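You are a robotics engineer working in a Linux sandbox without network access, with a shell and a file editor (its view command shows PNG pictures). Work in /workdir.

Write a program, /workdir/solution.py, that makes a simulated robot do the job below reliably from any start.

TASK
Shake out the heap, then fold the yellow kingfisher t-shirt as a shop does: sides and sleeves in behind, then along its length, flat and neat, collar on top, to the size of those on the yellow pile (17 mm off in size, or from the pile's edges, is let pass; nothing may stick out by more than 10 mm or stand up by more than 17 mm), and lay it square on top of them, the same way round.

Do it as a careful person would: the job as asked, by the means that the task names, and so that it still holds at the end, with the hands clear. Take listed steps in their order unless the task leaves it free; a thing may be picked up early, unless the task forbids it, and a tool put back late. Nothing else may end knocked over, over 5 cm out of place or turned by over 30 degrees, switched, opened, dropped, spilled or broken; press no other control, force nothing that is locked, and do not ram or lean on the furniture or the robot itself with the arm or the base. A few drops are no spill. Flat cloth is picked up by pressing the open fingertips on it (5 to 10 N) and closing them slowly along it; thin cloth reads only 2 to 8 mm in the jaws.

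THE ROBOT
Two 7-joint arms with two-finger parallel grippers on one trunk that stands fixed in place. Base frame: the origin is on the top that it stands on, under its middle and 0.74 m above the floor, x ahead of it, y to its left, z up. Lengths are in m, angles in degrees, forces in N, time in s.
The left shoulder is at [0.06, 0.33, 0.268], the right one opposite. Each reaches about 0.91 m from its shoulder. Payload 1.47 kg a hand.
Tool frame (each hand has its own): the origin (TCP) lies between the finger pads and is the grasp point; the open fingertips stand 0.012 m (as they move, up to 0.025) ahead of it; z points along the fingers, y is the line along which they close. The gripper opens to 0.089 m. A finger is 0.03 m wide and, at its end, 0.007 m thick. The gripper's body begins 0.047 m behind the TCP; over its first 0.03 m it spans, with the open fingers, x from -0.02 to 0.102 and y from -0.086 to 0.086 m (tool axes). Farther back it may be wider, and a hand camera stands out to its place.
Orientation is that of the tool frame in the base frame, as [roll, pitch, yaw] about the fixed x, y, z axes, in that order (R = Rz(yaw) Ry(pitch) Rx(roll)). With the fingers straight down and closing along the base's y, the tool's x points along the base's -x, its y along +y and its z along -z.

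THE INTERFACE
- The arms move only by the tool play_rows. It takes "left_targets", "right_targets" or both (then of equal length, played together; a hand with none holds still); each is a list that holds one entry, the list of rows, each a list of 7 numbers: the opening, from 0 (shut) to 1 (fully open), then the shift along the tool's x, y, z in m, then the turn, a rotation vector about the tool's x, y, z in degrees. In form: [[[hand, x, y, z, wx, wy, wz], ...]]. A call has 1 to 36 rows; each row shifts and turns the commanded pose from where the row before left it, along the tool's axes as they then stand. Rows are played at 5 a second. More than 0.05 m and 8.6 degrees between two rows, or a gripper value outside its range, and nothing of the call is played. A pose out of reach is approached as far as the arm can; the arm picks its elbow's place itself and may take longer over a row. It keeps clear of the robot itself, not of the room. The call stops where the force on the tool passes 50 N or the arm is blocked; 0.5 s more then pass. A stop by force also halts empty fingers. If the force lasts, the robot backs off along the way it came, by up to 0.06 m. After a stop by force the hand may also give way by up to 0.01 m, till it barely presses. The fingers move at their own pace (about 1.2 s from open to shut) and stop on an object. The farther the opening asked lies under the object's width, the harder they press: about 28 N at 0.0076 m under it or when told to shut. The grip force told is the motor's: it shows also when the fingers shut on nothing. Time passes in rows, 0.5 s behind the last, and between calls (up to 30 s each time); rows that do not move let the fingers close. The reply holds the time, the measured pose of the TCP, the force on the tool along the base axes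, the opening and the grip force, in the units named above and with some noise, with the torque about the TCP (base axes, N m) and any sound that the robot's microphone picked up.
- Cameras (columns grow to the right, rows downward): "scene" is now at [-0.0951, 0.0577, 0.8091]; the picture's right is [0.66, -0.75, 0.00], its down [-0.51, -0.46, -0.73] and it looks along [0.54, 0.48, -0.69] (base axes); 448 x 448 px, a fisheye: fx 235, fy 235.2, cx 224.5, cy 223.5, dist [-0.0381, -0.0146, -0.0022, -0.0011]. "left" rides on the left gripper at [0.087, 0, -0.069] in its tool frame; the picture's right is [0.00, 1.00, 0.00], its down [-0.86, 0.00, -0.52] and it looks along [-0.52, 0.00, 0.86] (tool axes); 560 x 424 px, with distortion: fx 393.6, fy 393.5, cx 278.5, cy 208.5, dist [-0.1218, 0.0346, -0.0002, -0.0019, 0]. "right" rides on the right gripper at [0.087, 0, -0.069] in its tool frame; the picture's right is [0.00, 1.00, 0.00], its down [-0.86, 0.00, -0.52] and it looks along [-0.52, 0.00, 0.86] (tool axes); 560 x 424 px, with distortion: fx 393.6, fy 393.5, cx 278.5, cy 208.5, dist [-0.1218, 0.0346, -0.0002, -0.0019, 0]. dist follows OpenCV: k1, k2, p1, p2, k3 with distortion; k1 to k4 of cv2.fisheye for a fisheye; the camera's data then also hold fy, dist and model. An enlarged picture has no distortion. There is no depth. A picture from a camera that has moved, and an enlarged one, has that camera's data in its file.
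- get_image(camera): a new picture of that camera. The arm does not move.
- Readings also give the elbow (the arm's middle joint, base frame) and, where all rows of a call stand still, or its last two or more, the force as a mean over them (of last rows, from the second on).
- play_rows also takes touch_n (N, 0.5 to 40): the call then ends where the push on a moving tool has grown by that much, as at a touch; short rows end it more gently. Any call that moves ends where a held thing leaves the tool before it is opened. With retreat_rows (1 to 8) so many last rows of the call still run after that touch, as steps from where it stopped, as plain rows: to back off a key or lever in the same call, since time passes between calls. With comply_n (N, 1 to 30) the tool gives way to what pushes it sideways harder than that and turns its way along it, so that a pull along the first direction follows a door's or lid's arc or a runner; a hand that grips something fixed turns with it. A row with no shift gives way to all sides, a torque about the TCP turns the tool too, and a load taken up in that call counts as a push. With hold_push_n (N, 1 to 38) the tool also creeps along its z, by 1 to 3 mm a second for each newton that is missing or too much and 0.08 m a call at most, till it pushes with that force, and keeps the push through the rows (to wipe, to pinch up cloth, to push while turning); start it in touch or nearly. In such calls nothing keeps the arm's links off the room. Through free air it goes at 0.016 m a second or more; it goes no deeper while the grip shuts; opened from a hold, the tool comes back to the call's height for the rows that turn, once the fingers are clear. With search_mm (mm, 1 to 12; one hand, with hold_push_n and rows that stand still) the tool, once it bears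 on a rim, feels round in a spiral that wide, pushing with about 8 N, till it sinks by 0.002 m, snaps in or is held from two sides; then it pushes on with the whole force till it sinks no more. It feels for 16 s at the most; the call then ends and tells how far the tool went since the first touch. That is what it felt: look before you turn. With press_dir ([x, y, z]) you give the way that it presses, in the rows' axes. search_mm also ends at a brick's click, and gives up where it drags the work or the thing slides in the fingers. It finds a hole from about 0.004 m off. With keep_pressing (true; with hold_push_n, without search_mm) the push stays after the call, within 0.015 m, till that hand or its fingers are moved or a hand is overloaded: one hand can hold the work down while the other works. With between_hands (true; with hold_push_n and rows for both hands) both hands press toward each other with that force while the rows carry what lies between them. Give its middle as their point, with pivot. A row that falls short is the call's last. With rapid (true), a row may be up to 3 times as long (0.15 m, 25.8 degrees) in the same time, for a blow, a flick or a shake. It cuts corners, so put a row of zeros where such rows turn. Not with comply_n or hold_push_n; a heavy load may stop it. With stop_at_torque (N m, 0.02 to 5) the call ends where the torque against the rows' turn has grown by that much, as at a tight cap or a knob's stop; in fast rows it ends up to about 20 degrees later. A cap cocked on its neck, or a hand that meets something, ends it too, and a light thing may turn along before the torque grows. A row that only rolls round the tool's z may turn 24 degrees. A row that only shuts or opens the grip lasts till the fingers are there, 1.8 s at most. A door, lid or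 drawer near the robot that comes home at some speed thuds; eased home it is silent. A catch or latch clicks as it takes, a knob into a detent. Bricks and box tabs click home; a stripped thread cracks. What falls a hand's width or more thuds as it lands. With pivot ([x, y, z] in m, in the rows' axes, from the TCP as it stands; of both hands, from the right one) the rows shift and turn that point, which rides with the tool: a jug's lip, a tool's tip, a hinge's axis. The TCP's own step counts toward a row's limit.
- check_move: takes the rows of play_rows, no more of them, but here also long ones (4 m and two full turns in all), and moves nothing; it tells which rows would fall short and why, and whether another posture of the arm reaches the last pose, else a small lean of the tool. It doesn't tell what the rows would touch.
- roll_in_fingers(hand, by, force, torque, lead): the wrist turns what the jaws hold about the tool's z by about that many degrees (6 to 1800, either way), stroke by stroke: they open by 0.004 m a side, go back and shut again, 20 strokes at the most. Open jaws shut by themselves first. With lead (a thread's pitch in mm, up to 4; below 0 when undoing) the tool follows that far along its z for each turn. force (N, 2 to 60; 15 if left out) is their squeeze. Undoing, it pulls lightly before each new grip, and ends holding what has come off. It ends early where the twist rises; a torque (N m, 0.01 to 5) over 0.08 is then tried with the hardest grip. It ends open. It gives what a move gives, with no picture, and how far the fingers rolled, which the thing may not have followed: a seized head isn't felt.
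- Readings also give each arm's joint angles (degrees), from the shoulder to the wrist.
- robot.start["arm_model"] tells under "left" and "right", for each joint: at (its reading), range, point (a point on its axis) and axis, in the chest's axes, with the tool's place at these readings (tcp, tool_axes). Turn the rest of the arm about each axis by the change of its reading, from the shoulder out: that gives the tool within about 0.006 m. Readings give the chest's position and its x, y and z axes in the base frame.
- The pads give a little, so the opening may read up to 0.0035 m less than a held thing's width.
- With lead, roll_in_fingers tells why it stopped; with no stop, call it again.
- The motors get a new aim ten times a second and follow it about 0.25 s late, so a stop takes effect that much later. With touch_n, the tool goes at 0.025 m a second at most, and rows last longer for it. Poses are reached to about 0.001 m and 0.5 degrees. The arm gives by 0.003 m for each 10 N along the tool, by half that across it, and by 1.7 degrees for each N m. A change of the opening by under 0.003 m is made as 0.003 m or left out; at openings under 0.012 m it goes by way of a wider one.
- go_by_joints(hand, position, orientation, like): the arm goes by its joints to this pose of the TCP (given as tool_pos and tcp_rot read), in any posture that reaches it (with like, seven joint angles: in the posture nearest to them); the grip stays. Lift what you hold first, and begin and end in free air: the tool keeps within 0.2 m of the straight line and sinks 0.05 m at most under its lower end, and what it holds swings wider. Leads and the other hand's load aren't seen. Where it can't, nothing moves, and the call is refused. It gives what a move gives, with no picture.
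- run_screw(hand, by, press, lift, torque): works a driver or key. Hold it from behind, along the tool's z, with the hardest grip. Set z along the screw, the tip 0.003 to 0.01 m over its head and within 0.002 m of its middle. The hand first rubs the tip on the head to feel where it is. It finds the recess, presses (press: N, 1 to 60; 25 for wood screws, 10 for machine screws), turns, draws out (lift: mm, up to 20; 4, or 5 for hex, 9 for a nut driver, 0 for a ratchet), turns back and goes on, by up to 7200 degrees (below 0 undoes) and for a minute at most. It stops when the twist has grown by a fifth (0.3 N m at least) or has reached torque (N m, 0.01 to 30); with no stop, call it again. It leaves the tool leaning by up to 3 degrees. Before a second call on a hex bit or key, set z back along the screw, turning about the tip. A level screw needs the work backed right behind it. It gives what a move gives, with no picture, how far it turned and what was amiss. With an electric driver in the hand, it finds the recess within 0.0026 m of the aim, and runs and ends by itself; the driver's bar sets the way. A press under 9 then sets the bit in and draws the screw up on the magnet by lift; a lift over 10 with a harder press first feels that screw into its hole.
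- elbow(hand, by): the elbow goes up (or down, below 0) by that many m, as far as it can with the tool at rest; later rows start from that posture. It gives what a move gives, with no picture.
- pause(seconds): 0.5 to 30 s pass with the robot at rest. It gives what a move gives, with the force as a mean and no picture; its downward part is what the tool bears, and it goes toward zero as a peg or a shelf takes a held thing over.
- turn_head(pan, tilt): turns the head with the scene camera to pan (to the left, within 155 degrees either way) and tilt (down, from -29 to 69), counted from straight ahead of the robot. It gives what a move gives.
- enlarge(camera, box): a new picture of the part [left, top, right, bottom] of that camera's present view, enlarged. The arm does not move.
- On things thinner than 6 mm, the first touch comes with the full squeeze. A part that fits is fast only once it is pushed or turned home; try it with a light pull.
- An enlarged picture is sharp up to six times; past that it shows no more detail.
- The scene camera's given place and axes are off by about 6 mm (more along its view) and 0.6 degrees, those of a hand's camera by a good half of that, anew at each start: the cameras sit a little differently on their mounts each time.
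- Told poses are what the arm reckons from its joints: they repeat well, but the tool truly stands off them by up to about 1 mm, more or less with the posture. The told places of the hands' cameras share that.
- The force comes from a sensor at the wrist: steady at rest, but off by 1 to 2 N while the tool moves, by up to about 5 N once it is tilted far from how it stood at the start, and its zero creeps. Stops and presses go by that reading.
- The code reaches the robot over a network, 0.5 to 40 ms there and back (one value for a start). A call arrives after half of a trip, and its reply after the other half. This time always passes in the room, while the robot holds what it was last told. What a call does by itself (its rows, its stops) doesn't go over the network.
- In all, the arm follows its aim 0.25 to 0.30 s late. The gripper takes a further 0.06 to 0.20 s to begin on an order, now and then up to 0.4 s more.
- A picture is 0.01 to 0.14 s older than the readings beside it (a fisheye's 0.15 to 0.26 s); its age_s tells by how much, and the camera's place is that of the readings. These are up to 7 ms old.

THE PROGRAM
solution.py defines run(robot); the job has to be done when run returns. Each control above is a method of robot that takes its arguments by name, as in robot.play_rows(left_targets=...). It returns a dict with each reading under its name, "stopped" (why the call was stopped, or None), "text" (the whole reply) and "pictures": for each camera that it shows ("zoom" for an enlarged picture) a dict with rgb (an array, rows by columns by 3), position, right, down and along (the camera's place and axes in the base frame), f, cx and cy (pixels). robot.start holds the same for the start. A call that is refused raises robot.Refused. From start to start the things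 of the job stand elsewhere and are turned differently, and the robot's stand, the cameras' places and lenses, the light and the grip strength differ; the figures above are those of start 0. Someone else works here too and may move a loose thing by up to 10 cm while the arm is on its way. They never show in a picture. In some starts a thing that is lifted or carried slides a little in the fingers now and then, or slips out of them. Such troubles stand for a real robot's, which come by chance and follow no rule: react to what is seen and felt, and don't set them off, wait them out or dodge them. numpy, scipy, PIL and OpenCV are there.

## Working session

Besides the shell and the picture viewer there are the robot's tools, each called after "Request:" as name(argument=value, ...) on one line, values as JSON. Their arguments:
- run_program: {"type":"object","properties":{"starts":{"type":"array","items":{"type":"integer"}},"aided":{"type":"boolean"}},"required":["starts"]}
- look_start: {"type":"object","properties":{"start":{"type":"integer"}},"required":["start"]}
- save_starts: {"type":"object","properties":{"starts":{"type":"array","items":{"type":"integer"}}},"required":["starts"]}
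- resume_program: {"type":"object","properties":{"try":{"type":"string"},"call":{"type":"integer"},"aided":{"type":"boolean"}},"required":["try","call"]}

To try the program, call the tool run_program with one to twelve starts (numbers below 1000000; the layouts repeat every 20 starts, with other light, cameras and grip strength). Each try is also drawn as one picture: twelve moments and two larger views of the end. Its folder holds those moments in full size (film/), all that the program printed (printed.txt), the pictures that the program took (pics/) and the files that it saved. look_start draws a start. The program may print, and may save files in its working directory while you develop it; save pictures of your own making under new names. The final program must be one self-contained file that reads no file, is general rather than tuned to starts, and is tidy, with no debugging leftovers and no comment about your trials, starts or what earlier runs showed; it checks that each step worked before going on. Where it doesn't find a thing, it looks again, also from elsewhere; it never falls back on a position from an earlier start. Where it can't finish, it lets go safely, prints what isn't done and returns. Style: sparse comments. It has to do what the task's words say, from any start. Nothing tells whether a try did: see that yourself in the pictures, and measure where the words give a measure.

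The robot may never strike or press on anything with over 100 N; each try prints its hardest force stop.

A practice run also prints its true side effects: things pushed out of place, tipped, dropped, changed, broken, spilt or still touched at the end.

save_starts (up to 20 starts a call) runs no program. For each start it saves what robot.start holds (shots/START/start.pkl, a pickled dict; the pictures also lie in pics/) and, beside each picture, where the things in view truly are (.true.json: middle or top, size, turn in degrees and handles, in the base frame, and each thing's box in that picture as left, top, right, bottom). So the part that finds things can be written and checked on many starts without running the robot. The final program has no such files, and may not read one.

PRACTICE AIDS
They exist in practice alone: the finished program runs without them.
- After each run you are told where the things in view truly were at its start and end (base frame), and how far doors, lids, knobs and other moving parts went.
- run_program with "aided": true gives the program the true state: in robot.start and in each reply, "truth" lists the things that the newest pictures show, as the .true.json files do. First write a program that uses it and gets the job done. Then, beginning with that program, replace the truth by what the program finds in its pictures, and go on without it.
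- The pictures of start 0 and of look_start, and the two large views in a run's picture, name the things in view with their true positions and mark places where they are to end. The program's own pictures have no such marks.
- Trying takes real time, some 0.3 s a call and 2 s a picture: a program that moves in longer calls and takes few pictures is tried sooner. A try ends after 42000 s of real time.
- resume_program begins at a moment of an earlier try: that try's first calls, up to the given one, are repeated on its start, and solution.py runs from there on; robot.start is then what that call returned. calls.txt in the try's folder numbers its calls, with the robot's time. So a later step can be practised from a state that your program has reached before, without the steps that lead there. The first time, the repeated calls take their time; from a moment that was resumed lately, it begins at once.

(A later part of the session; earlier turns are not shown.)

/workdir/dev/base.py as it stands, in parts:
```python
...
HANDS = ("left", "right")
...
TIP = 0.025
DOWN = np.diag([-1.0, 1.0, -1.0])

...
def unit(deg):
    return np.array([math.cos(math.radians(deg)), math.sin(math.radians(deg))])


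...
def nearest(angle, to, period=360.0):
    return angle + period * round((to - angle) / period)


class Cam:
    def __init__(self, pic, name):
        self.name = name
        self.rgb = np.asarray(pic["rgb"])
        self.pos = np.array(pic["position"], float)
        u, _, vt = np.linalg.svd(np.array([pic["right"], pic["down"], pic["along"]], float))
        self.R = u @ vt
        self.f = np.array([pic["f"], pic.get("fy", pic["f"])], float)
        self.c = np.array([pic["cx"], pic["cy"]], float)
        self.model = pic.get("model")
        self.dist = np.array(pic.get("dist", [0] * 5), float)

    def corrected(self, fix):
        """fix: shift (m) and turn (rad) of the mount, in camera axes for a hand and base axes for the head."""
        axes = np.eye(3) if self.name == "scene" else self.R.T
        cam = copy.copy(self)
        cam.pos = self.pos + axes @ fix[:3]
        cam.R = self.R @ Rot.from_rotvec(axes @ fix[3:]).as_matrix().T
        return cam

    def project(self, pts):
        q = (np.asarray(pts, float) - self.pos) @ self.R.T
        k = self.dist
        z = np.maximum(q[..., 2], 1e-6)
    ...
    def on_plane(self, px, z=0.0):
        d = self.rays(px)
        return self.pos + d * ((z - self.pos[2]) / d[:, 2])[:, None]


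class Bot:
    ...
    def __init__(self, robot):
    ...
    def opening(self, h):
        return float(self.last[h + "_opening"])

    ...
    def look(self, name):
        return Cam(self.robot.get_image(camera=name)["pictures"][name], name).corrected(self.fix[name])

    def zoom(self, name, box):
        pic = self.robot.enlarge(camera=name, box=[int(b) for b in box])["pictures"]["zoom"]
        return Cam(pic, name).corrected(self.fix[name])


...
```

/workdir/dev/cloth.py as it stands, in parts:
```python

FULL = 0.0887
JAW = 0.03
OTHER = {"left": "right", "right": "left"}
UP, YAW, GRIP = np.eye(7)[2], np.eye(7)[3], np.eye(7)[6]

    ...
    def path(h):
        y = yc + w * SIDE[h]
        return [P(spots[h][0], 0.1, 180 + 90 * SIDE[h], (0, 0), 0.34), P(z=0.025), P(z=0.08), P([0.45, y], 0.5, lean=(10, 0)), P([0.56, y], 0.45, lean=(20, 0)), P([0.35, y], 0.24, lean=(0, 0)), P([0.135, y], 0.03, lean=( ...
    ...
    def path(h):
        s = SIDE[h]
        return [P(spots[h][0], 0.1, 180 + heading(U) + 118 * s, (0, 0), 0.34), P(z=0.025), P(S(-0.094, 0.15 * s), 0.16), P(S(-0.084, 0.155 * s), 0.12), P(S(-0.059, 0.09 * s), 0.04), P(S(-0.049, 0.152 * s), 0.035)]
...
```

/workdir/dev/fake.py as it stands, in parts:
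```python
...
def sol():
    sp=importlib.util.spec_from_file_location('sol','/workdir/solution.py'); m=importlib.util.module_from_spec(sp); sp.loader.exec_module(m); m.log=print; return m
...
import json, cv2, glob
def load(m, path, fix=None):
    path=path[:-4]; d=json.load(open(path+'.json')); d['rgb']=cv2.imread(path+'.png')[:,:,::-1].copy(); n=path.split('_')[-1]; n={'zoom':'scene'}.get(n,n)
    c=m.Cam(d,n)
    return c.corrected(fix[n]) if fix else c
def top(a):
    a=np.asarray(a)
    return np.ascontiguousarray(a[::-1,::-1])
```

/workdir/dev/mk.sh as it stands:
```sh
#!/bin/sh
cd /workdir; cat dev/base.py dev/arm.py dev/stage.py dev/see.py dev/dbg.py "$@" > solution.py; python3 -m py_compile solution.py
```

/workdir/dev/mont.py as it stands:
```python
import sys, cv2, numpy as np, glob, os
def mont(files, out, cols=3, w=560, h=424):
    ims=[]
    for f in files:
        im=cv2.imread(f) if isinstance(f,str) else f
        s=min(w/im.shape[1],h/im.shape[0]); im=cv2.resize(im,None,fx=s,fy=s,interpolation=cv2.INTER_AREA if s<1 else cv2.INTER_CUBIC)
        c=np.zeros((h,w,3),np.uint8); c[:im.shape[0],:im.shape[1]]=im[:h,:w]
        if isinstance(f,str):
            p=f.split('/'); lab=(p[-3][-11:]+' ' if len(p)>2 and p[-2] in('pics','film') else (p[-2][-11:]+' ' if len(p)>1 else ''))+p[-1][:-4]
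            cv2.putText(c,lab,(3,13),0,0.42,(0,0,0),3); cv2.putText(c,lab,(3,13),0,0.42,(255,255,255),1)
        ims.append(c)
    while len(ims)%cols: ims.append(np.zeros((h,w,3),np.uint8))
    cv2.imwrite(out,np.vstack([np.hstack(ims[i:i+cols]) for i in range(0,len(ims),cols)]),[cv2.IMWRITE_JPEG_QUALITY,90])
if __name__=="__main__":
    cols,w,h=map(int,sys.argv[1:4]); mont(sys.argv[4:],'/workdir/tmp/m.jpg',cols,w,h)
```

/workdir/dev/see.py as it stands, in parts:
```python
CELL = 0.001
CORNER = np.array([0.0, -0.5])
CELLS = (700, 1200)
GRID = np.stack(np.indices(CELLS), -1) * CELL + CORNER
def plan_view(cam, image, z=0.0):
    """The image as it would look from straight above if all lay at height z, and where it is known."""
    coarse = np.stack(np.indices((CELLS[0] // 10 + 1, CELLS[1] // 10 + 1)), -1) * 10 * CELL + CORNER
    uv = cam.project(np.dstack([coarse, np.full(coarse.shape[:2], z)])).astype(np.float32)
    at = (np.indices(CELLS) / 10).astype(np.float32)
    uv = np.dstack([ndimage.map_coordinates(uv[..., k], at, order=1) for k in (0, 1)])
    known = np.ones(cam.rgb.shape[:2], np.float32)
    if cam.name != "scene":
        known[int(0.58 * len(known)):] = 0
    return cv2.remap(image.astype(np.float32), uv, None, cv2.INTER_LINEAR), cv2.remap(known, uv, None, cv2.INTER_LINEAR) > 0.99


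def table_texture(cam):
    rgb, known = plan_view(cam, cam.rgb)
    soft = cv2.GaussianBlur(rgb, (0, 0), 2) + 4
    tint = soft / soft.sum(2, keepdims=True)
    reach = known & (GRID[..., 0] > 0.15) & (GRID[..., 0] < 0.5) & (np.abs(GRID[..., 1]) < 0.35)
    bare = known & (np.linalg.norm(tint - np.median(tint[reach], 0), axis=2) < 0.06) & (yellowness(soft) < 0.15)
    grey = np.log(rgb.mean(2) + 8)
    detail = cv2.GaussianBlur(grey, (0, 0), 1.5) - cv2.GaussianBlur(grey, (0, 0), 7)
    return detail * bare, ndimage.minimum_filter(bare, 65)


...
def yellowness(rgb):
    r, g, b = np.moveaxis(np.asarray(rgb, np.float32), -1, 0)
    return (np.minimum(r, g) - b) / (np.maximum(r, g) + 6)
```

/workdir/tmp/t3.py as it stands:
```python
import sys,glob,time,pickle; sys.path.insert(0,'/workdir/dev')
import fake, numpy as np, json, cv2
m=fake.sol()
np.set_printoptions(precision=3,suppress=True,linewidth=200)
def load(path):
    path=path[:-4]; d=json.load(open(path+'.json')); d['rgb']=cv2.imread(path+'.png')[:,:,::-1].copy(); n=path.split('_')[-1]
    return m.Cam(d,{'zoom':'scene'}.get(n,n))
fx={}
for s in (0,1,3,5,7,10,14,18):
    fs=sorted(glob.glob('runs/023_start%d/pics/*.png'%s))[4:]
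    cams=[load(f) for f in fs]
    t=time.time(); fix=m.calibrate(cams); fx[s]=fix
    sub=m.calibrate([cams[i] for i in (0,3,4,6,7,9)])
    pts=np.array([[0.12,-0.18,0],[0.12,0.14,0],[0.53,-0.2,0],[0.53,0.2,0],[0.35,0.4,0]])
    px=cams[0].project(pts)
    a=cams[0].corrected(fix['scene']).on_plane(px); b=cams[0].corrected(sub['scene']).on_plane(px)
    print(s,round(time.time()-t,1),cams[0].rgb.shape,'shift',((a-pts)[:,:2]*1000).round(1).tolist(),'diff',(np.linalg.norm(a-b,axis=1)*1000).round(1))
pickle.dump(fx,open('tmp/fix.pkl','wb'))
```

View /workdir/tmp/m.jpg

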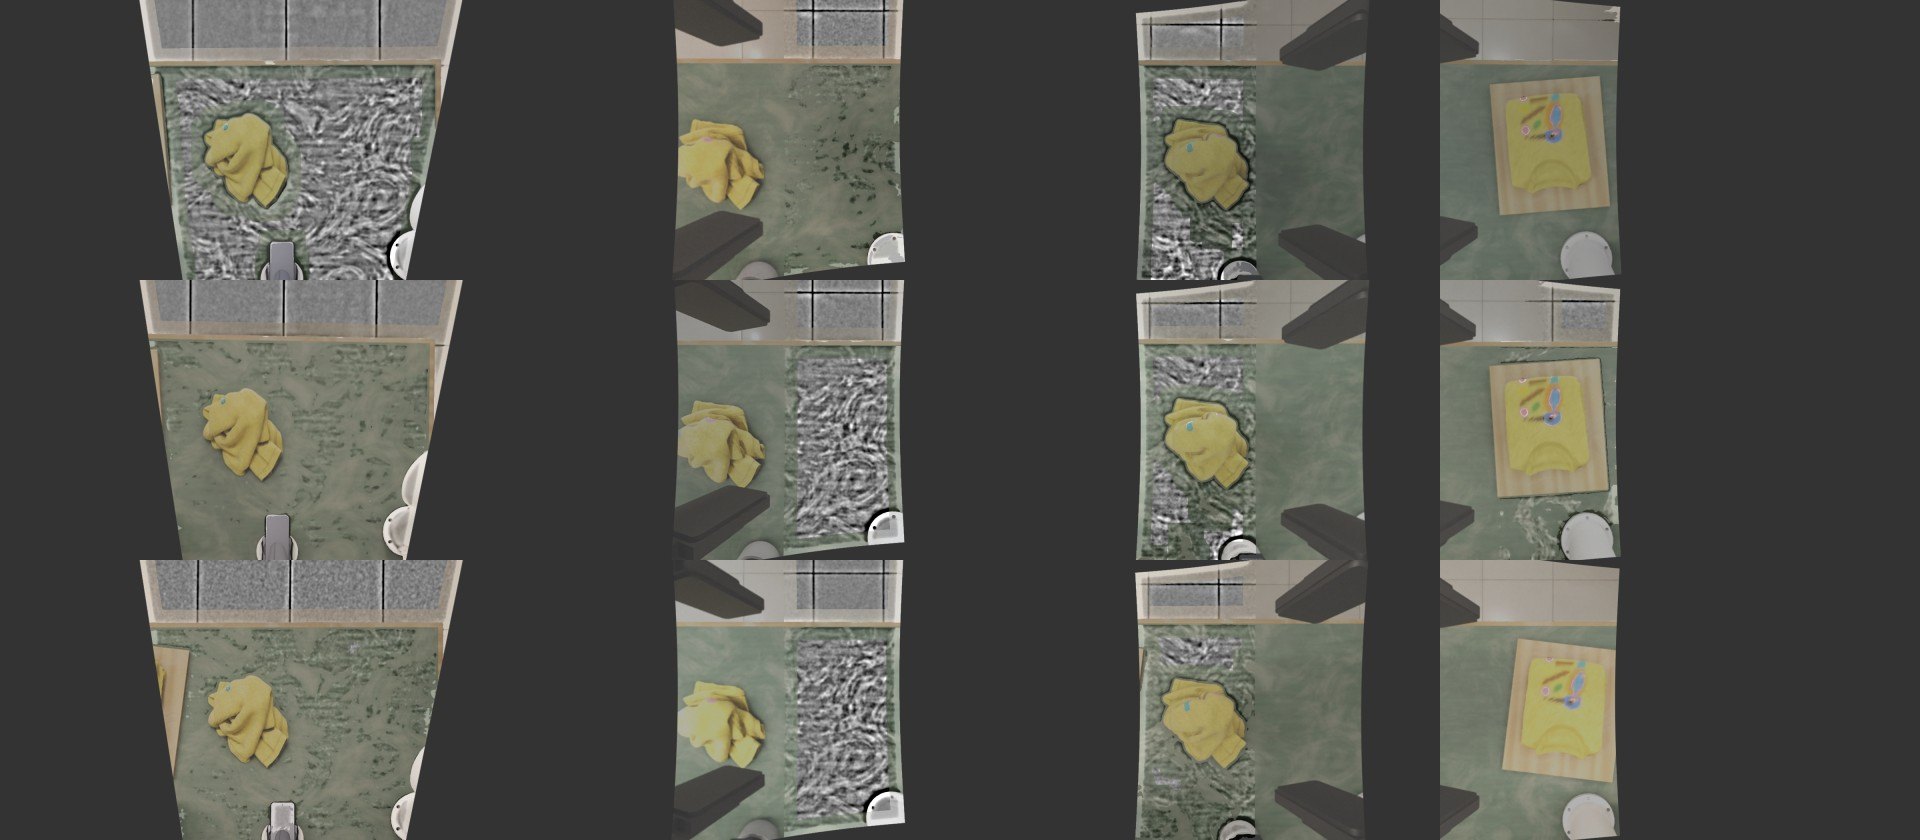

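```bash
cd /workdir && python3 - <<'E'
s=open('dev/see.py').read()
s=s.replace("""    known = np.ones(cam.rgb.shape[:2], np.float32)
    if cam.name != "scene":
        known[int(0.58 * len(known)):] = 0
    return cv2.remap(image.astype(np.float32), uv, None, cv2.INTER_LINEAR), cv2.remap(known, uv, None, cv2.INTER_LINEAR) > 0.99
""","""    flat, known = (cv2.remap(a.astype(np.float32), uv, None, cv2.INTER_LINEAR) for a in (image, cam.clear))
    return flat, known > 0.99
""")
s=s.replace("""    reach = known & (GRID[..., 0] > 0.15) & (GRID[..., 0] < 0.5) & (np.abs(GRID[..., 1]) < 0.35)
    bare = known & (np.linalg.norm(tint - np.median(tint[reach], 0), axis=2) < 0.06) & (yellowness(soft) < 0.15)
""","""    near = known & (GRID[..., 0] < 0.5)
    yellow = yellowness(soft)
    plain = near & (yellow < np.median(yellow[near]))
    bare = known & (np.linalg.norm(tint - np.median(tint[plain], 0), axis=2) < 0.06)
""")
open('dev/see.py','w').write(s)
s=open('dev/base.py').read()
s=s.replace("""    def __init__(self, pic, name):
        self.name = name
""","""    def __init__(self, pic, name, opening=0.0):
        self.name = name
""")
s=s.replace("""        self.dist = np.array(pic.get("dist", [0] * 5), float)
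""","""        self.dist = np.array(pic.get("dist", [0] * 5), float)
        self.clear = np.ones(self.rgb.shape[:2], np.uint8)
        if name != "scene":
            self.hide_fingers(opening)

    def hide_fingers(self, opening):
        tip = TIP - 0.013 * (opening / FULL) ** 3 + 0.003
        for s in (1, -1):
            box = [[x, s * (opening / 2 + y), z] for x in (-0.03, 0.017)
                   for y, z in ((-0.003, tip), (0.011, tip), (-0.003, -0.035), (0.035, -0.02), (0.045, -0.035))]
            px = self.project(self.pos + (np.array(box) - EYE) @ EYE_AXES.T @ self.R)
            cv2.fillConvexPoly(self.clear, cv2.convexHull(px.round().astype(np.int32)), 0)
""")
s=s.replace("DOWN = np.diag","FULL = 0.0887\nEYE = np.array([0.087, 0, -0.069])\nEYE_AXES = np.array([[0, 1, 0], [-0.856, 0, -0.517], [-0.517, 0, 0.856]])\nDOWN = np.diag")
s=s.replace("""        return Cam(self.robot.get_image(camera=name)["pictures"][name], name).corrected(self.fix[name])""","""        pic = self.robot.get_image(camera=name)["pictures"][name]
        return Cam(pic, name, self.opening(name) if name in HANDS else 0).corrected(self.fix[name])""")
open('dev/base.py','w').write(s)
s=open('dev/fake.py').read()
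s=s.replace("def load(m, path, fix=None):","def load(m, path, fix=None, op=0.0887):").replace("c=m.Cam(d,n)","c=m.Cam(d,n,op)")
open('dev/fake.py','w').write(s)
E
dev/mk.sh; sed -i "s/return m.Cam(d,{'zoom':'scene'}.get(n,n))/return m.Cam(d,{'zoom':'scene'}.get(n,n),0.0887)/; s/(0,3,4,6,7,9)/(0,1,3,4,6,7)/" tmp/t3.py; python3 tmp/t3.py | cut -c1-200
cat > tmp/t4.py <<'E'
import sys,glob,time,pickle; sys.path.insert(0,'/workdir/dev')
import fake, numpy as np, json, cv2
from mont import mont
m=fake.sol(); ims=[]; fx=pickle.load(open('tmp/fix.pkl','rb'))
for f,op in (('runs/023_start5/pics/010_right.png',0.0887),('runs/022_start0/pics/144_left.png',0.04),('runs/022_start0/pics/148_right.png',0.004),('runs/018_start0/pics/082_left.png',0.03)):
    c=fake.load(m,f,None,op); im=c.rgb[:,:,::-1].copy(); im[c.clear==0]=im[c.clear==0]//2+[0,0,100]; ims.append(im)
mont(ims,'tmp/m.jpg',4,400,300)
E
python3 tmp/t4.py
```

```text
calibration 3249 median mm 0.25 [-1.2  0.1  0.   0.   0.3  0.4  1.1  0.2 -0.1 -0.9 -0.1  0.4 -0.  -0.7 -1.7 -0.2  0.4  0.3]
calibration 1241 median mm 0.16 [-1.2  0.3  0.  -0.1  0.3  0.3  1.   0.1  0.  -1.1 -0.   0.5 -0.1 -0.6 -1.8 -0.1  0.5  0.5]
0 5.1 (448, 448, 3) shift [[-9.0, 1.6], [-10.3, 1.4], [-10.3, 3.6], [-11.9, 2.7], [-12.0, 1.7]] diff [0.3 0.3 0.2 0.2 0.3]
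calibration 3342 median mm 0.33 [ 0.7  0.2 -1.6  0.4 -0.2  0.2 -0.1 -0.4  0.5  0.8  0.3 -1.8 -0.4  0.2  2.6 -0.4  0.8 -0.9]
calibration 1283 median mm 0.16 [ 1.  -0.1 -1.5  0.6 -0.   0.3  0.1 -0.4  0.5  0.7  0.2 -2.  -0.3  0.2  2.8 -0.3  0.5 -1.2]
1 5.4 (448, 448, 3) shift [[3.8, 7.4], [3.6, 3.5], [-0.8, 8.0], [-0.0, 3.8], [1.6, 1.8]] diff [0.6 0.4 0.4 0.5 0.3]
calibration 3410 median mm 0.28 [ 0.7 -0.2 -2.  -0.1  0.8 -0.2  0.4  1.2 -0.1  0.4  0.3  0.3  0.6  0.2  0.1  0.4 -0.6  0.1]
calibration 1276 median mm 0.16 [ 0.8 -0.  -2.1 -0.2  0.8 -0.4  0.4  0.9 -0.   0.   0.2  0.4  0.5  0.2  0.3  0.3 -0.6  0.5]
3 5.4 (448, 448, 3) shift [[-6.0, 0.8], [-5.4, -4.7], [-15.5, 1.1], [-14.9, -7.4], [-10.0, -10.7]] diff [0.4 0.6 0.3 0.7 0.9]
calibration 3218 median mm 0.23 [-1.8  0.1  1.7 -1.1  0.6  0.9 -0.  -0.8 -0.1  0.2 -1.  -0.7 -0.1  0.9  0.2  0.6 -0.2 -0.3]
calibration 1224 median mm 0.16 [-1.8  0.1  1.9 -1.1  0.7  0.9 -0.  -0.6 -0.1  0.3 -1.  -0.7 -0.   1.   0.1  0.8 -0.2 -0.4]
5 5.3 (448, 448, 3) shift [[-10.7, -9.0], [-14.7, -5.1], [-6.5, -4.8], [-13.9, -1.5], [-17.4, -2.7]] diff [0.3 0.3 0.1 0.2 0.4]
calibration 3288 median mm 0.35 [ 0.6 -0.4 -2.1 -1.2 -0.2  0.5  1.3 -0.3 -0.3  0.8 -0.2  0.3 -0.  -0.   0.5  0.9  0.7  0.3]
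calibration 1242 median mm 0.17 [ 0.9 -0.8 -1.9 -1.   0.1  0.6  1.5 -0.3 -0.4  0.9 -0.3  0.1  0.3 -0.4  0.9  0.6  0.2  0. ]
7 5.4 (448, 448, 3) shift [[3.0, -8.5], [0.4, -13.2], [-1.4, -6.5], [-7.1, -12.3], [-6.4, -18.0]] diff [0.7 0.5 0.5 0.4 0.2]
calibration 3188 median mm 0.33 [-0.8 -0.5  0.2  1.3 -0.8  0.8 -0.8  0.4 -0.3  0.2 -0.1  0.1 -0.5 -0.3 -2.1 -0.8 -0.  -0.3]
calibration 1223 median mm 0.18 [-0.8 -0.1  0.2  1.1 -0.8  0.6 -0.8  0.  -0.1 -0.3 -0.2  0.2 -0.5 -0.1 -2.2 -0.6  0.1 -0.1]
10 5.2 (448, 448, 3) shift [[3.1, 9.0], [1.6, 10.0], [6.0, 11.6], [6.9, 14.9], [3.9, 16.2]] diff [0.4 0.5 0.4 0.4 0.5]
calibration 3344 median mm 0.32 [-0.3  0.4  0.3 -0.3 -1.   0.  -0.6 -0.7  1.2 -0.1 -0.3 -1.9 -0.3 -1.4  2.  -1.5 -0.  -1.3]
calibration 1309 median mm 0.16 [-0.2  0.2  0.6 -0.2 -0.8  0.1 -0.5 -0.4  1.   0.2 -0.4 -1.9 -0.3 -1.3  1.8 -1.3  0.  -1.6]
14 5.4 (448, 448, 3) shift [[7.5, -1.2], [7.1, 0.5], [13.2, -2.3], [12.1, 1.8], [9.0, 2.4]] diff [0.5 0.5 0.1 0.5 0.8]
calibration 3212 median mm 0.48 [ 0.3  0.3 -0.2 -0.6 -0.2 -0.   0.4  1.4 -0.8  0.4 -0.7  2.2  0.9 -1.   0.3 -0.  -0.8  1.1]
calibration 1218 median mm 0.18 [-0.2  0.8 -0.6 -0.8 -0.6 -0.3 -0.1  1.1 -0.7  0.2 -0.2  2.3  0.8 -1.2  0.  -0.5 -0.7  1.8]
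18 5.2 (448, 448, 3) shift [[2.8, -2.8], [2.4, -3.1], [3.4, -3.1], [1.7, -3.3], [1.3, -4.3]] diff [1.1 0.5 0.6 0.7 0.7]
```

View /workdir/tmp/m.jpg

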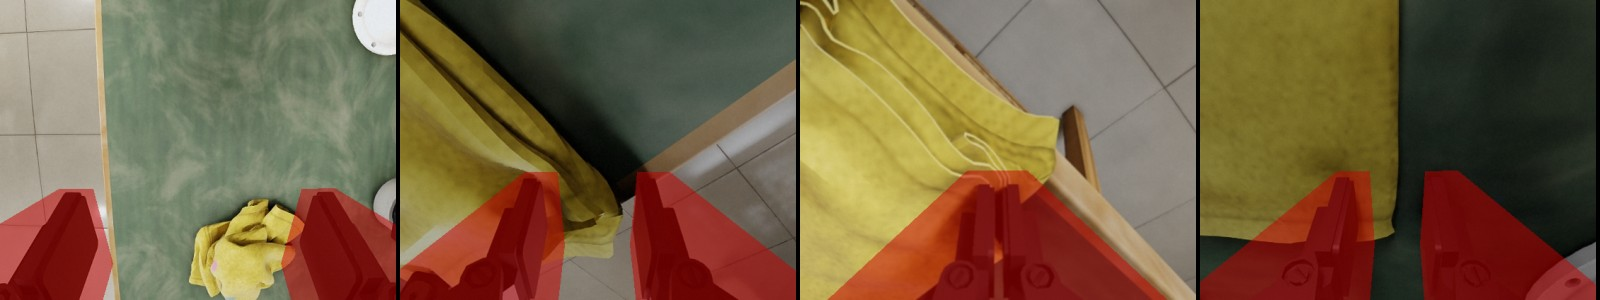

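```bash
cd /workdir
cat > tmp/t5.py <<'E'
import sys,glob,time,pickle; sys.path.insert(0,'/workdir/dev')
import fake, numpy as np, json, cv2
from mont import mont
m=fake.sol(); ims=[]; fx=pickle.load(open('tmp/fix.pkl','rb'))
np.set_printoptions(precision=2,suppress=True,linewidth=200)
def hue(rgb):
    r,g,b=np.moveaxis(rgb,-1,0); return (g-b)/(r-b+1e-3)
for s in fx:
    fs=sorted(glob.glob('runs/023_start%d/pics/*.png'%s))[4:]
    t=json.load(open(glob.glob('shots/%d/pics/*scene.true.json'%s)[0]))['things']
    p=max([x for x in t if x['name'].startswith('folded')],key=lambda x:x['centre'][2]); bd=[x for x in t if 'board' in x['name']][0]
    for i in (1,9):
        c=fake.load(m,fs[i],fx[s]); out=[]
        rgb,kn=m.plan_view(c,c.rgb,0.054); d=m.GRID-p['centre'][:2]; u=d@m.unit(p['yaw']-90); v=d@m.unit(p['yaw'])
        A=rgb[kn&(u>-0.05)&(u<0.0)&(v>-0.08)&(v<0.0)]
        rgb,kn=m.plan_view(c,c.rgb,0.012); d=m.GRID-bd['centre'][:2]; u=d@m.unit(bd['yaw']-90); v=d@m.unit(bd['yaw'])
        B=rgb[kn&(abs(u)<0.14)&(v>-0.13)&(v<-0.115)]
        T=rgb[kn&(abs(u)<0.14)&(v>-0.17)&(v<-0.145)]
        print(s,c.name[:4],*[ '%s %s y%s h%s|'%(n,np.median(X,0).round().astype(int),np.percentile(m.yellowness(X),[2,50,98]),np.percentile(hue(X),[2,98])) for n,X in (('S',A),('B',B))], 'T',np.percentile(m.yellowness(T),[50,98]))
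E
python3 tmp/t5.py
```

```text
0 scen S [236 215  96] y[0.24 0.49 0.57] h[0.8  0.86]| B [226 200 155] y[0.14 0.2  0.25] h[0.59 0.65]| T [0.03 0.08]Traceback (most recent call last):
  File "/workdir/tmp/t5.py", line 19, in <module>
    print(s,c.name[:4],*[ '%s %s y%s h%s|'%(n,np.median(X,0).round().astype(int),np.percentile(m.yellowness(X),[2,50,98]),np.percentile(hue(X),[2,98])) for n,X in (('S',A),('B',B))], 'T',np.percentile(m.yellowness(T),[50,98]))
                                                                                                                                                                                           ~~~~~~~~~~~~~^^^^^^^^^^^^^^^^^^^^^^^^^
    return _quantile_unchecked(
        a, q, axis, out, overwrite_input, method, keepdims, weights)
    return _ureduce(a,
                    func=_quantile_ureduce_func,
    ...<5 lines>...
                    overwrite_input=overwrite_input,
                    method=method)
    r = func(a, **kwargs)
    result = _quantile(arr,
                       quantiles=q,
    ...<2 lines>...
                       out=out,
                       weights=wgt)
    slices_having_nans = np.isnan(arr[-1, ...])
                                  ~~~^^^^^^^^^
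IndexError: index -1 is out of bounds for axis 0 with size 0
```

```bash
cd /workdir && sed -i 's/T=rgb\[kn&(abs(u)<0.14)&(v>-0.17)&(v<-0.145)\]/T=rgb[kn\&(abs(v)<0.1)\&(u>0.168)\&(u<0.175)]/; s/(v>-0.13)&(v<-0.115)/(abs(v)>0.115)\&(abs(v)<0.13)\&(u>-0.05)\&((v<0)|(i==9))/; s/(u>-0.05)&(u<0.0)&(v>-0.08)&(v<0.0)/(u>-0.05)\&(u<-0.01)\&(v>-0.08)\&(v<-0.02)/' tmp/t5.py; python3 tmp/t5.py 2>&1 | tail -20
```

```text
0 scen S [235 214  95] y[0.47 0.49 0.57] h[0.8  0.86]| B [228 203 158] y[0.14 0.19 0.21] h[0.6  0.65]| T [0.18 0.23]
0 left S [142 131  48] y[0.53 0.56 0.61] h[0.82 0.9 ]| B [134 118  86] y[0.18 0.23 0.26] h[0.61 0.69]| T [0.16 0.26]
1 scen S [245 227 104] y[0.47 0.49 0.57] h[0.86 0.88]| B [225 198 144] y[0.19 0.23 0.27] h[0.63 0.68]| T [0.06 0.08]
1 left S [198 185  69] y[0.55 0.57 0.61] h[0.86 0.91]| B [180 158 110] y[0.21 0.26 0.29] h[0.63 0.72]| T [0.06 0.09]
3 scen S [237 213  93] y[0.47 0.49 0.57] h[0.82 0.84]| B [225 195 140] y[0.2  0.24 0.27] h[0.63 0.67]| T [0.13 0.17]
3 left S [255 253 126] y[0.45 0.49 0.56] h[0.88 1.01]| B [243 219 163] y[0.17 0.23 0.29] h[0.65 0.78]| T [0.08 0.1 ]
5 scen S [242 213  85] y[0.5  0.51 0.57] h[0.78 0.82]| B [226 190 130] y[0.22 0.26 0.29] h[0.6  0.64]| T [0.18 0.23]
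5 left S [240 225  94] y[0.5  0.53 0.6 ] h[0.86 0.91]| B [221 197 142] y[0.19 0.24 0.3 ] h[0.62 0.74]| T [0.08 0.13]
7 scen S [233 211  94] y[0.47 0.49 0.57] h[0.83 0.85]| B [225 198 145] y[0.18 0.23 0.26] h[0.64 0.68]| T [0.26 0.29]
7 left S [255 255 124] y[0.45 0.5  0.59] h[0.91 1.01]| B [254 242 184] y[0.17 0.23 0.31] h[0.66 0.97]| T [0.06 0.25]
10 scen S [251 221  98] y[0.44 0.48 0.54] h[0.79 0.82]| B [238 202 144] y[0.21 0.24 0.27] h[0.59 0.65]| T [0.15 0.18]
10 left S [255 249 122] y[0.46 0.49 0.55] h[0.84 1.  ]| B [242 204 139] y[0.2  0.26 0.28] h[0.6  0.71]| T [0.11 0.14]
14 scen S [232 212  88] y[0.5  0.52 0.59] h[0.83 0.87]| B [226 202 146] y[0.2  0.24 0.28] h[0.66 0.71]| T [0.11 0.16]
14 left S [237 218  92] y[0.48 0.52 0.59] h[0.84 0.88]| B [218 192 138] y[0.19 0.24 0.33] h[0.59 0.7 ]| T [0.1  0.14]
18 scen S [237 221  98] y[0.48 0.5  0.58] h[0.85 0.89]| B [224 202 154] y[0.17 0.21 0.23] h[0.65 0.7 ]| T [-0.01  0.03]
18 left S [230 206  79] y[0.51 0.54 0.58] h[0.82 0.85]| B [218 188 134] y[0.19 0.24 0.28] h[0.61 0.65]| T [0.05 0.08]
```

```bash
cd /workdir && cat >> dev/see.py <<'E'


def yellow(cam):
    """Above 0 where the picture shows the shirts' colour."""
    rgb = cv2.GaussianBlur(cam.rgb.astype(np.float32), (0, 0), 0.6)
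    r, g, b = np.moveaxis(rgb, -1, 0)
    pure = yellowness(rgb) - 0.38 - 0.8 * np.clip(0.75 - (g - b) / np.maximum(r - b, 1), 0, 1)
    depth = np.minimum(r, g) - b
    usual = np.median(depth[pure > 0.05]) if (pure > 0.05).any() else 100
    return np.minimum(pure, 0.5 * (depth / usual - 0.3))


def blobs(mask, least=0.004):
    """Outlines of the mask's parts in m, the largest first."""
    mask = cv2.morphologyEx(mask.astype(np.uint8), cv2.MORPH_OPEN, np.ones((3, 3), np.uint8))
    found = cv2.findContours(mask, cv2.RETR_EXTERNAL, cv2.CHAIN_APPROX_NONE)[0]
    found = sorted((c for c in found if cv2.contourArea(c) * CELL**2 > least), key=cv2.contourArea, reverse=True)
    return [c[:, 0, ::-1] * CELL + CORNER for c in found]


def filled(outline, grow=0.0):
    mask = np.zeros(CELLS, np.uint8)
    pts = np.round((outline - CORNER) / CELL).astype(np.int32)[:, ::-1].copy()
    cv2.fillPoly(mask, [pts], 1)
    if grow:
        cv2.polylines(mask, [pts], True, int(grow > 0), int(2 * abs(grow) / CELL))
    return mask > 0


def cloth_mask(cams, z):
    """Where all cameras that see the place show yellow."""
    mask, seen = np.ones(CELLS, bool), np.zeros(CELLS, bool)
    for cam in cams:
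        score, known = plan_view(cam, yellow(cam), z)
        mask &= (score > 0) | ~known
        seen |= known
    return mask & seen


def on_board(cam, outline):
    rgb, known = plan_view(cam, cam.rgb)
    ring = rgb[filled(outline, 0.015) & ~filled(outline, 0.005) & known]
    return np.mean(ring[:, 0] > 1.05 * ring[:, 1]) > 0.4


def height_of(top, other, outline):
    """Height at which two cameras agree best on what lies inside the outline."""
    px = top.project(np.c_[GRID[filled(outline, -0.02)][::20], np.zeros(filled(outline, -0.02).sum())[::20]])
    tints = [cv2.GaussianBlur(yellowness(c.rgb), (0, 0), 1.5) for c in (top, other)]
    sample = lambda k, at: ndimage.map_coordinates(tints[k], at.T[::-1], order=1, mode="nearest")
    heights = np.arange(0.0, 0.15, 0.001)
    return heights[np.argmin([np.abs(sample(0, px) - sample(1, other.project(top.on_plane(px, z)))).mean() for z in heights])]


class Frame:
    """Axes on the table: u along the angle, v to its left."""

    def __init__(self, origin, angle):
        self.origin, self.angle = np.array(origin, float), angle
        self.U, self.V = unit(angle), unit(angle + 90)

    def at(self, u, v):
        return self.origin + u * self.U + v * self.V

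    def of(self, xy):
        return (np.asarray(xy) - self.origin) @ np.array([self.U, self.V]).T


def edge_line(uv, side, low, high):
    """Slope and offset of the outline's left (1) or right (-1) edge between two values of u."""
    stations = np.arange(low, high, 0.004)
    rim = [(u, side * (side * uv[np.abs(uv[:, 0] - u) < 0.002, 1]).max(initial=-1)) for u in stations]
    u, v = np.array(rim).T
    keep = np.abs(v) < 1
    for _ in range(3):
        line = np.polyfit(u[keep], v[keep], 1)
        off = np.abs(np.polyval(line, u) - v)
        keep = off <= max(0.0015, np.percentile(off, 70))
    return line


def folded_shirt(outline):
    """Middle and axis (from the collar to the fold), length and width of a folded shirt seen from above."""
    middle, (a, b), angle = cv2.minAreaRect(outline.astype(np.float32))
    f = Frame(middle, angle + 90 * (b > a))
    u = f.of(GRID[filled(outline)])[:, 0]
    f = Frame(middle, f.angle + 180 * ((u < u.min() + 0.02).sum() > (u > u.max() - 0.02).sum()))
    left, right = (edge_line(f.of(outline), s, -0.075, 0.085) for s in (1, -1))
    f = Frame(f.at(0, (left[1] + right[1]) / 2), nearest(f.angle + math.degrees(left[0] + right[0]) / 2, 0))
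    uv = f.of(outline)
    fold, tips = edge_line(uv[:, ::-1], 1, -0.07, 0.07)[1], uv[:, 0].min()
    return Frame(f.at((fold + tips) / 2, 0), f.angle), fold - tips, left[1] - right[1]
E
dev/mk.sh; cat > tmp/t5.py <<'E'
import sys,glob,time,pickle; sys.path.insert(0,'/workdir/dev')
import fake, numpy as np, json, cv2
from mont import mont
m=fake.sol(); ims=[]; fx=pickle.load(open('tmp/fix.pkl','rb'))
np.set_printoptions(precision=3,suppress=True,linewidth=200)
def draw(im,o,col):
    cv2.polylines(im,[np.round((o-m.CORNER)/m.CELL).astype(np.int32)[:,::-1].copy()],True,col,1)
for s in fx:
    fs=sorted(glob.glob('runs/023_start%d/pics/*.png'%s))[4:]
    t=json.load(open(glob.glob('shots/%d/pics/*scene.true.json'%s)[0]))['things']
    p=max([x for x in t if x['name'].startswith('folded')],key=lambda x:x['centre'][2]); sh=[x for x in t if 'king' in x['name']][0]
    cams=[fake.load(m,f,fx[s]) for f in fs]
    bl=m.blobs(m.cloth_mask([cams[1]],0.0)); flags=[m.on_board(cams[1],o) for o in bl]
    o=m.blobs(m.cloth_mask([cams[9]],0.0))[0]; z=m.height_of(cams[9],cams[1],o)
    o=m.blobs(m.cloth_mask([cams[9]],z-0.004))[0]; f,L,W=m.folded_shirt(o)
    print(s,flags,'z %.3f'%z,'d',(f.origin-p['centre'][:2])*1000,'a %.1f'%(f.angle-p['yaw']+90),'L %.4f W %.4f'%(L,W))
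    im=m.plan_view(cams[9],cams[9].rgb,z-0.004)[0][:,:,::-1].astype(np.uint8).copy(); draw(im,o,(255,0,0))
    if s in (0,3,7,10): ims.append(fake.top(im[200:500,760:1060]))
    o=m.blobs(m.cloth_mask([cams[0],cams[6],cams[7]],0.004))[0]
    im=m.plan_view(cams[6],cams[6].rgb,0.004)[0][:,:,::-1].astype(np.uint8).copy(); draw(im,o,(255,0,0))
    for c in sh['own_corners']: cv2.circle(im,tuple(int(v) for v in ((np.array(c[:2])-m.CORNER)/m.CELL)[::-1]),2,(0,0,255),-1)
    if s in (0,3,7,10): ims.append(fake.top(im[150:430,450:730]))
mont(ims[::2]+ims[1::2],'tmp/m.jpg',4,480,480)
E
python3 tmp/t5.py
```

```text
0 [np.True_, np.False_] z 0.050 d [-4.431 -0.258] a -0.0 L 0.2150 W 0.1775
1 [np.True_, np.False_] z 0.047 d [-0.371 -2.307] a 0.1 L 0.2177 W 0.1796
3 [np.True_, np.False_] z 0.051 d [-1.161 -0.335] a -0.1 L 0.2160 W 0.1778
5 [np.True_, np.False_] z 0.050 d [-1.596 -2.127] a -0.1 L 0.2167 W 0.1791
7 [np.True_, np.False_] z 0.045 d [-1.9   -0.032] a -0.1 L 0.2181 W 0.1787
10 [np.True_, np.False_] z 0.054 d [-2.123  0.449] a 0.4 L 0.2158 W 0.1770
14 [np.True_, np.False_] z 0.045 d [-0.869 -1.533] a -0.2 L 0.2192 W 0.1801
18 [np.True_, np.False_] z 0.064 d [-1.939  1.132] a -1.1 L 0.2090 W 0.1717
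```

View /workdir/tmp/m.jpg

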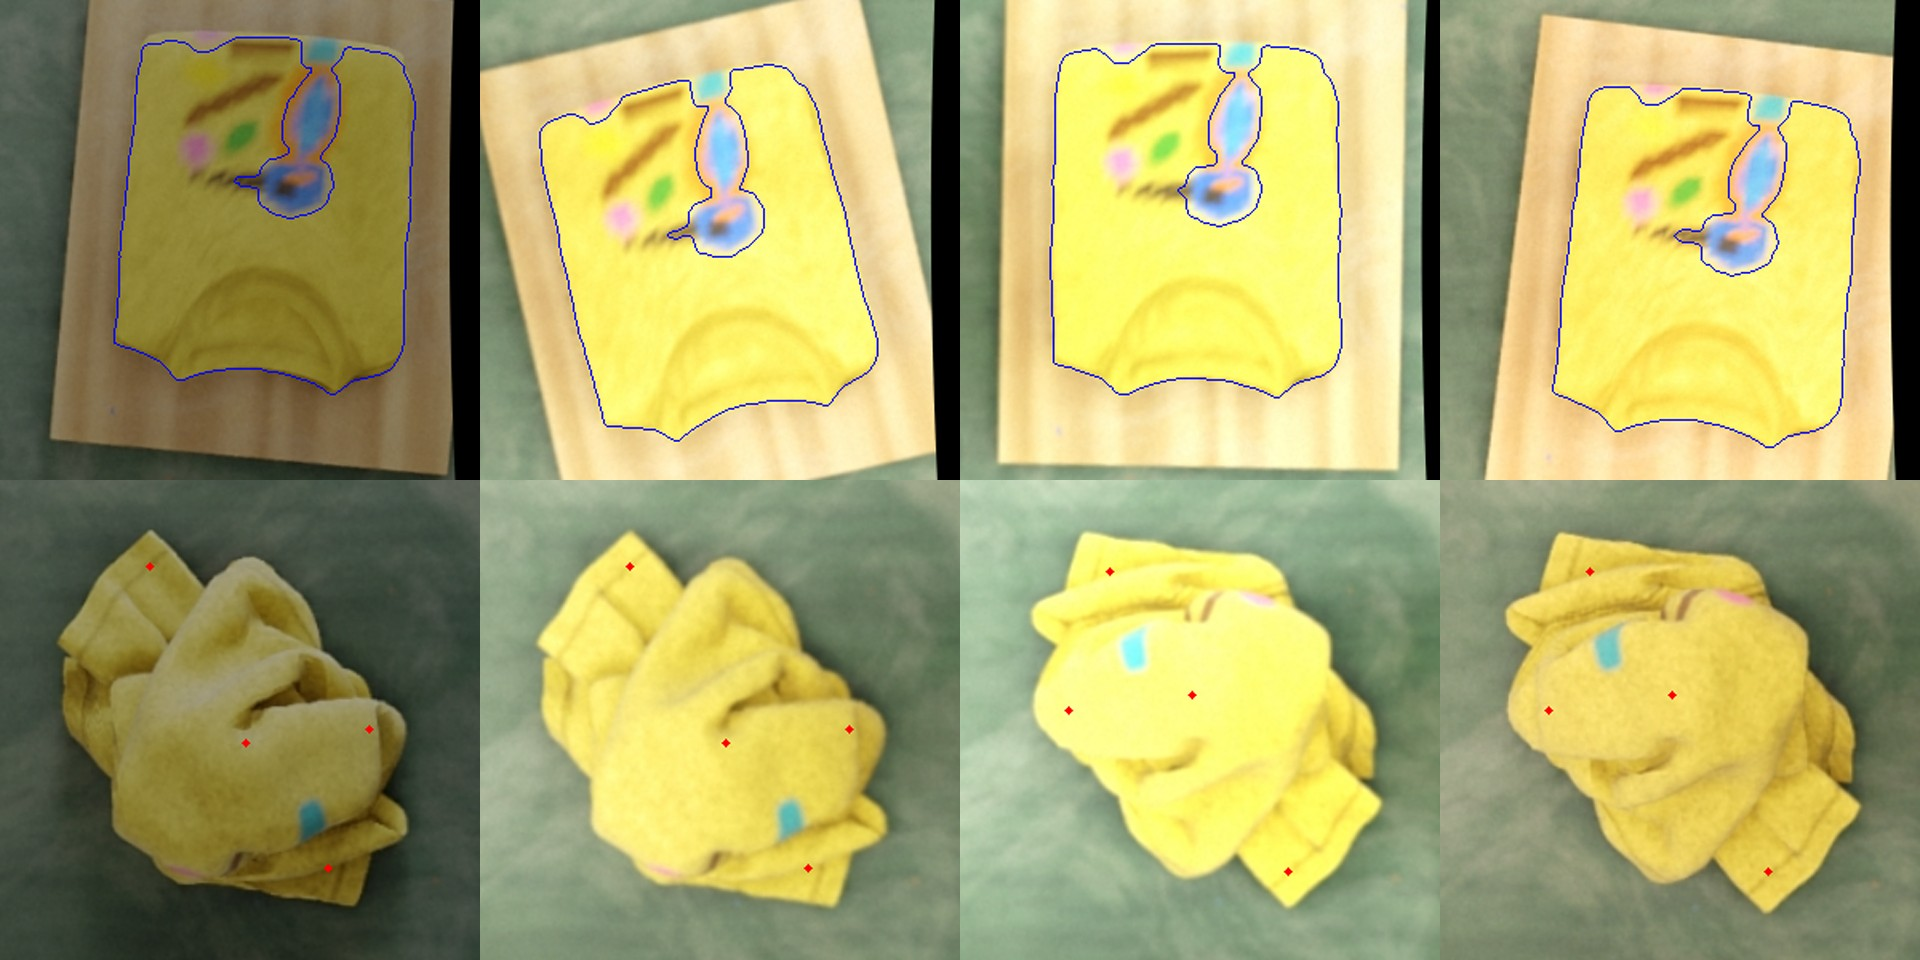

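```bash
cd /workdir
cat > tmp/t6.py <<'E'
import sys,glob,time,pickle; sys.path.insert(0,'/workdir/dev')
import fake, numpy as np, json, cv2
from mont import mont
m=fake.sol(); ims=[]; fx=pickle.load(open('tmp/fix.pkl','rb'))
def draw(im,o,col):
    cv2.polylines(im,[np.round((o-m.CORNER)/m.CELL).astype(np.int32)[:,::-1].copy()],True,col,1)
fs=[sorted(glob.glob('runs/004_start0/pics/*zoom.png'))[-1],sorted(glob.glob('runs/004_start1/pics/*zoom.png'))[-1]]+sorted(glob.glob('runs/017_start0/pics/*zoom.png'))[:2]+sorted(glob.glob('runs/018_start0/pics/*zoom.png'))+sorted(glob.glob('runs/019_start0/pics/*zoom.png'))
for f in fs:
    c=fake.load(m,f,fx[int(f.split('start')[1][0])])
    im=m.plan_view(c,c.rgb,0.003)[0][:,:,::-1].astype(np.uint8).copy()
    for o in m.blobs(m.cloth_mask([c],0.003)): draw(im,o,(255,0,0))
    for x in range(100,700,100): im[x,::4]=255
    for y in range(100,1200,100): im[::4,y]=255
    ims.append(fake.top(im[60:620,200:760]))
mont(ims,'tmp/m.jpg',4,480,480)
for s in fx:
    c=fake.load(m,'runs/023_start%d/pics/006_zoom.png'%s,fx[s]); rgb=m.plan_view(c,c.rgb)[0][500:600,300:500].mean(1)
    y=m.yellowness(rgb); print(s,500+np.where(y>(y.max()+y[-10])/2)[0][[0,-1]],end=' ')
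E
python3 tmp/t6.py
```

```text
0 [537 545] 1 [535 547] 3 [534 546] 5 [533 547] 7 [535 547] 10 [534 548] 14 [536 548] 18 [537 547] 
```

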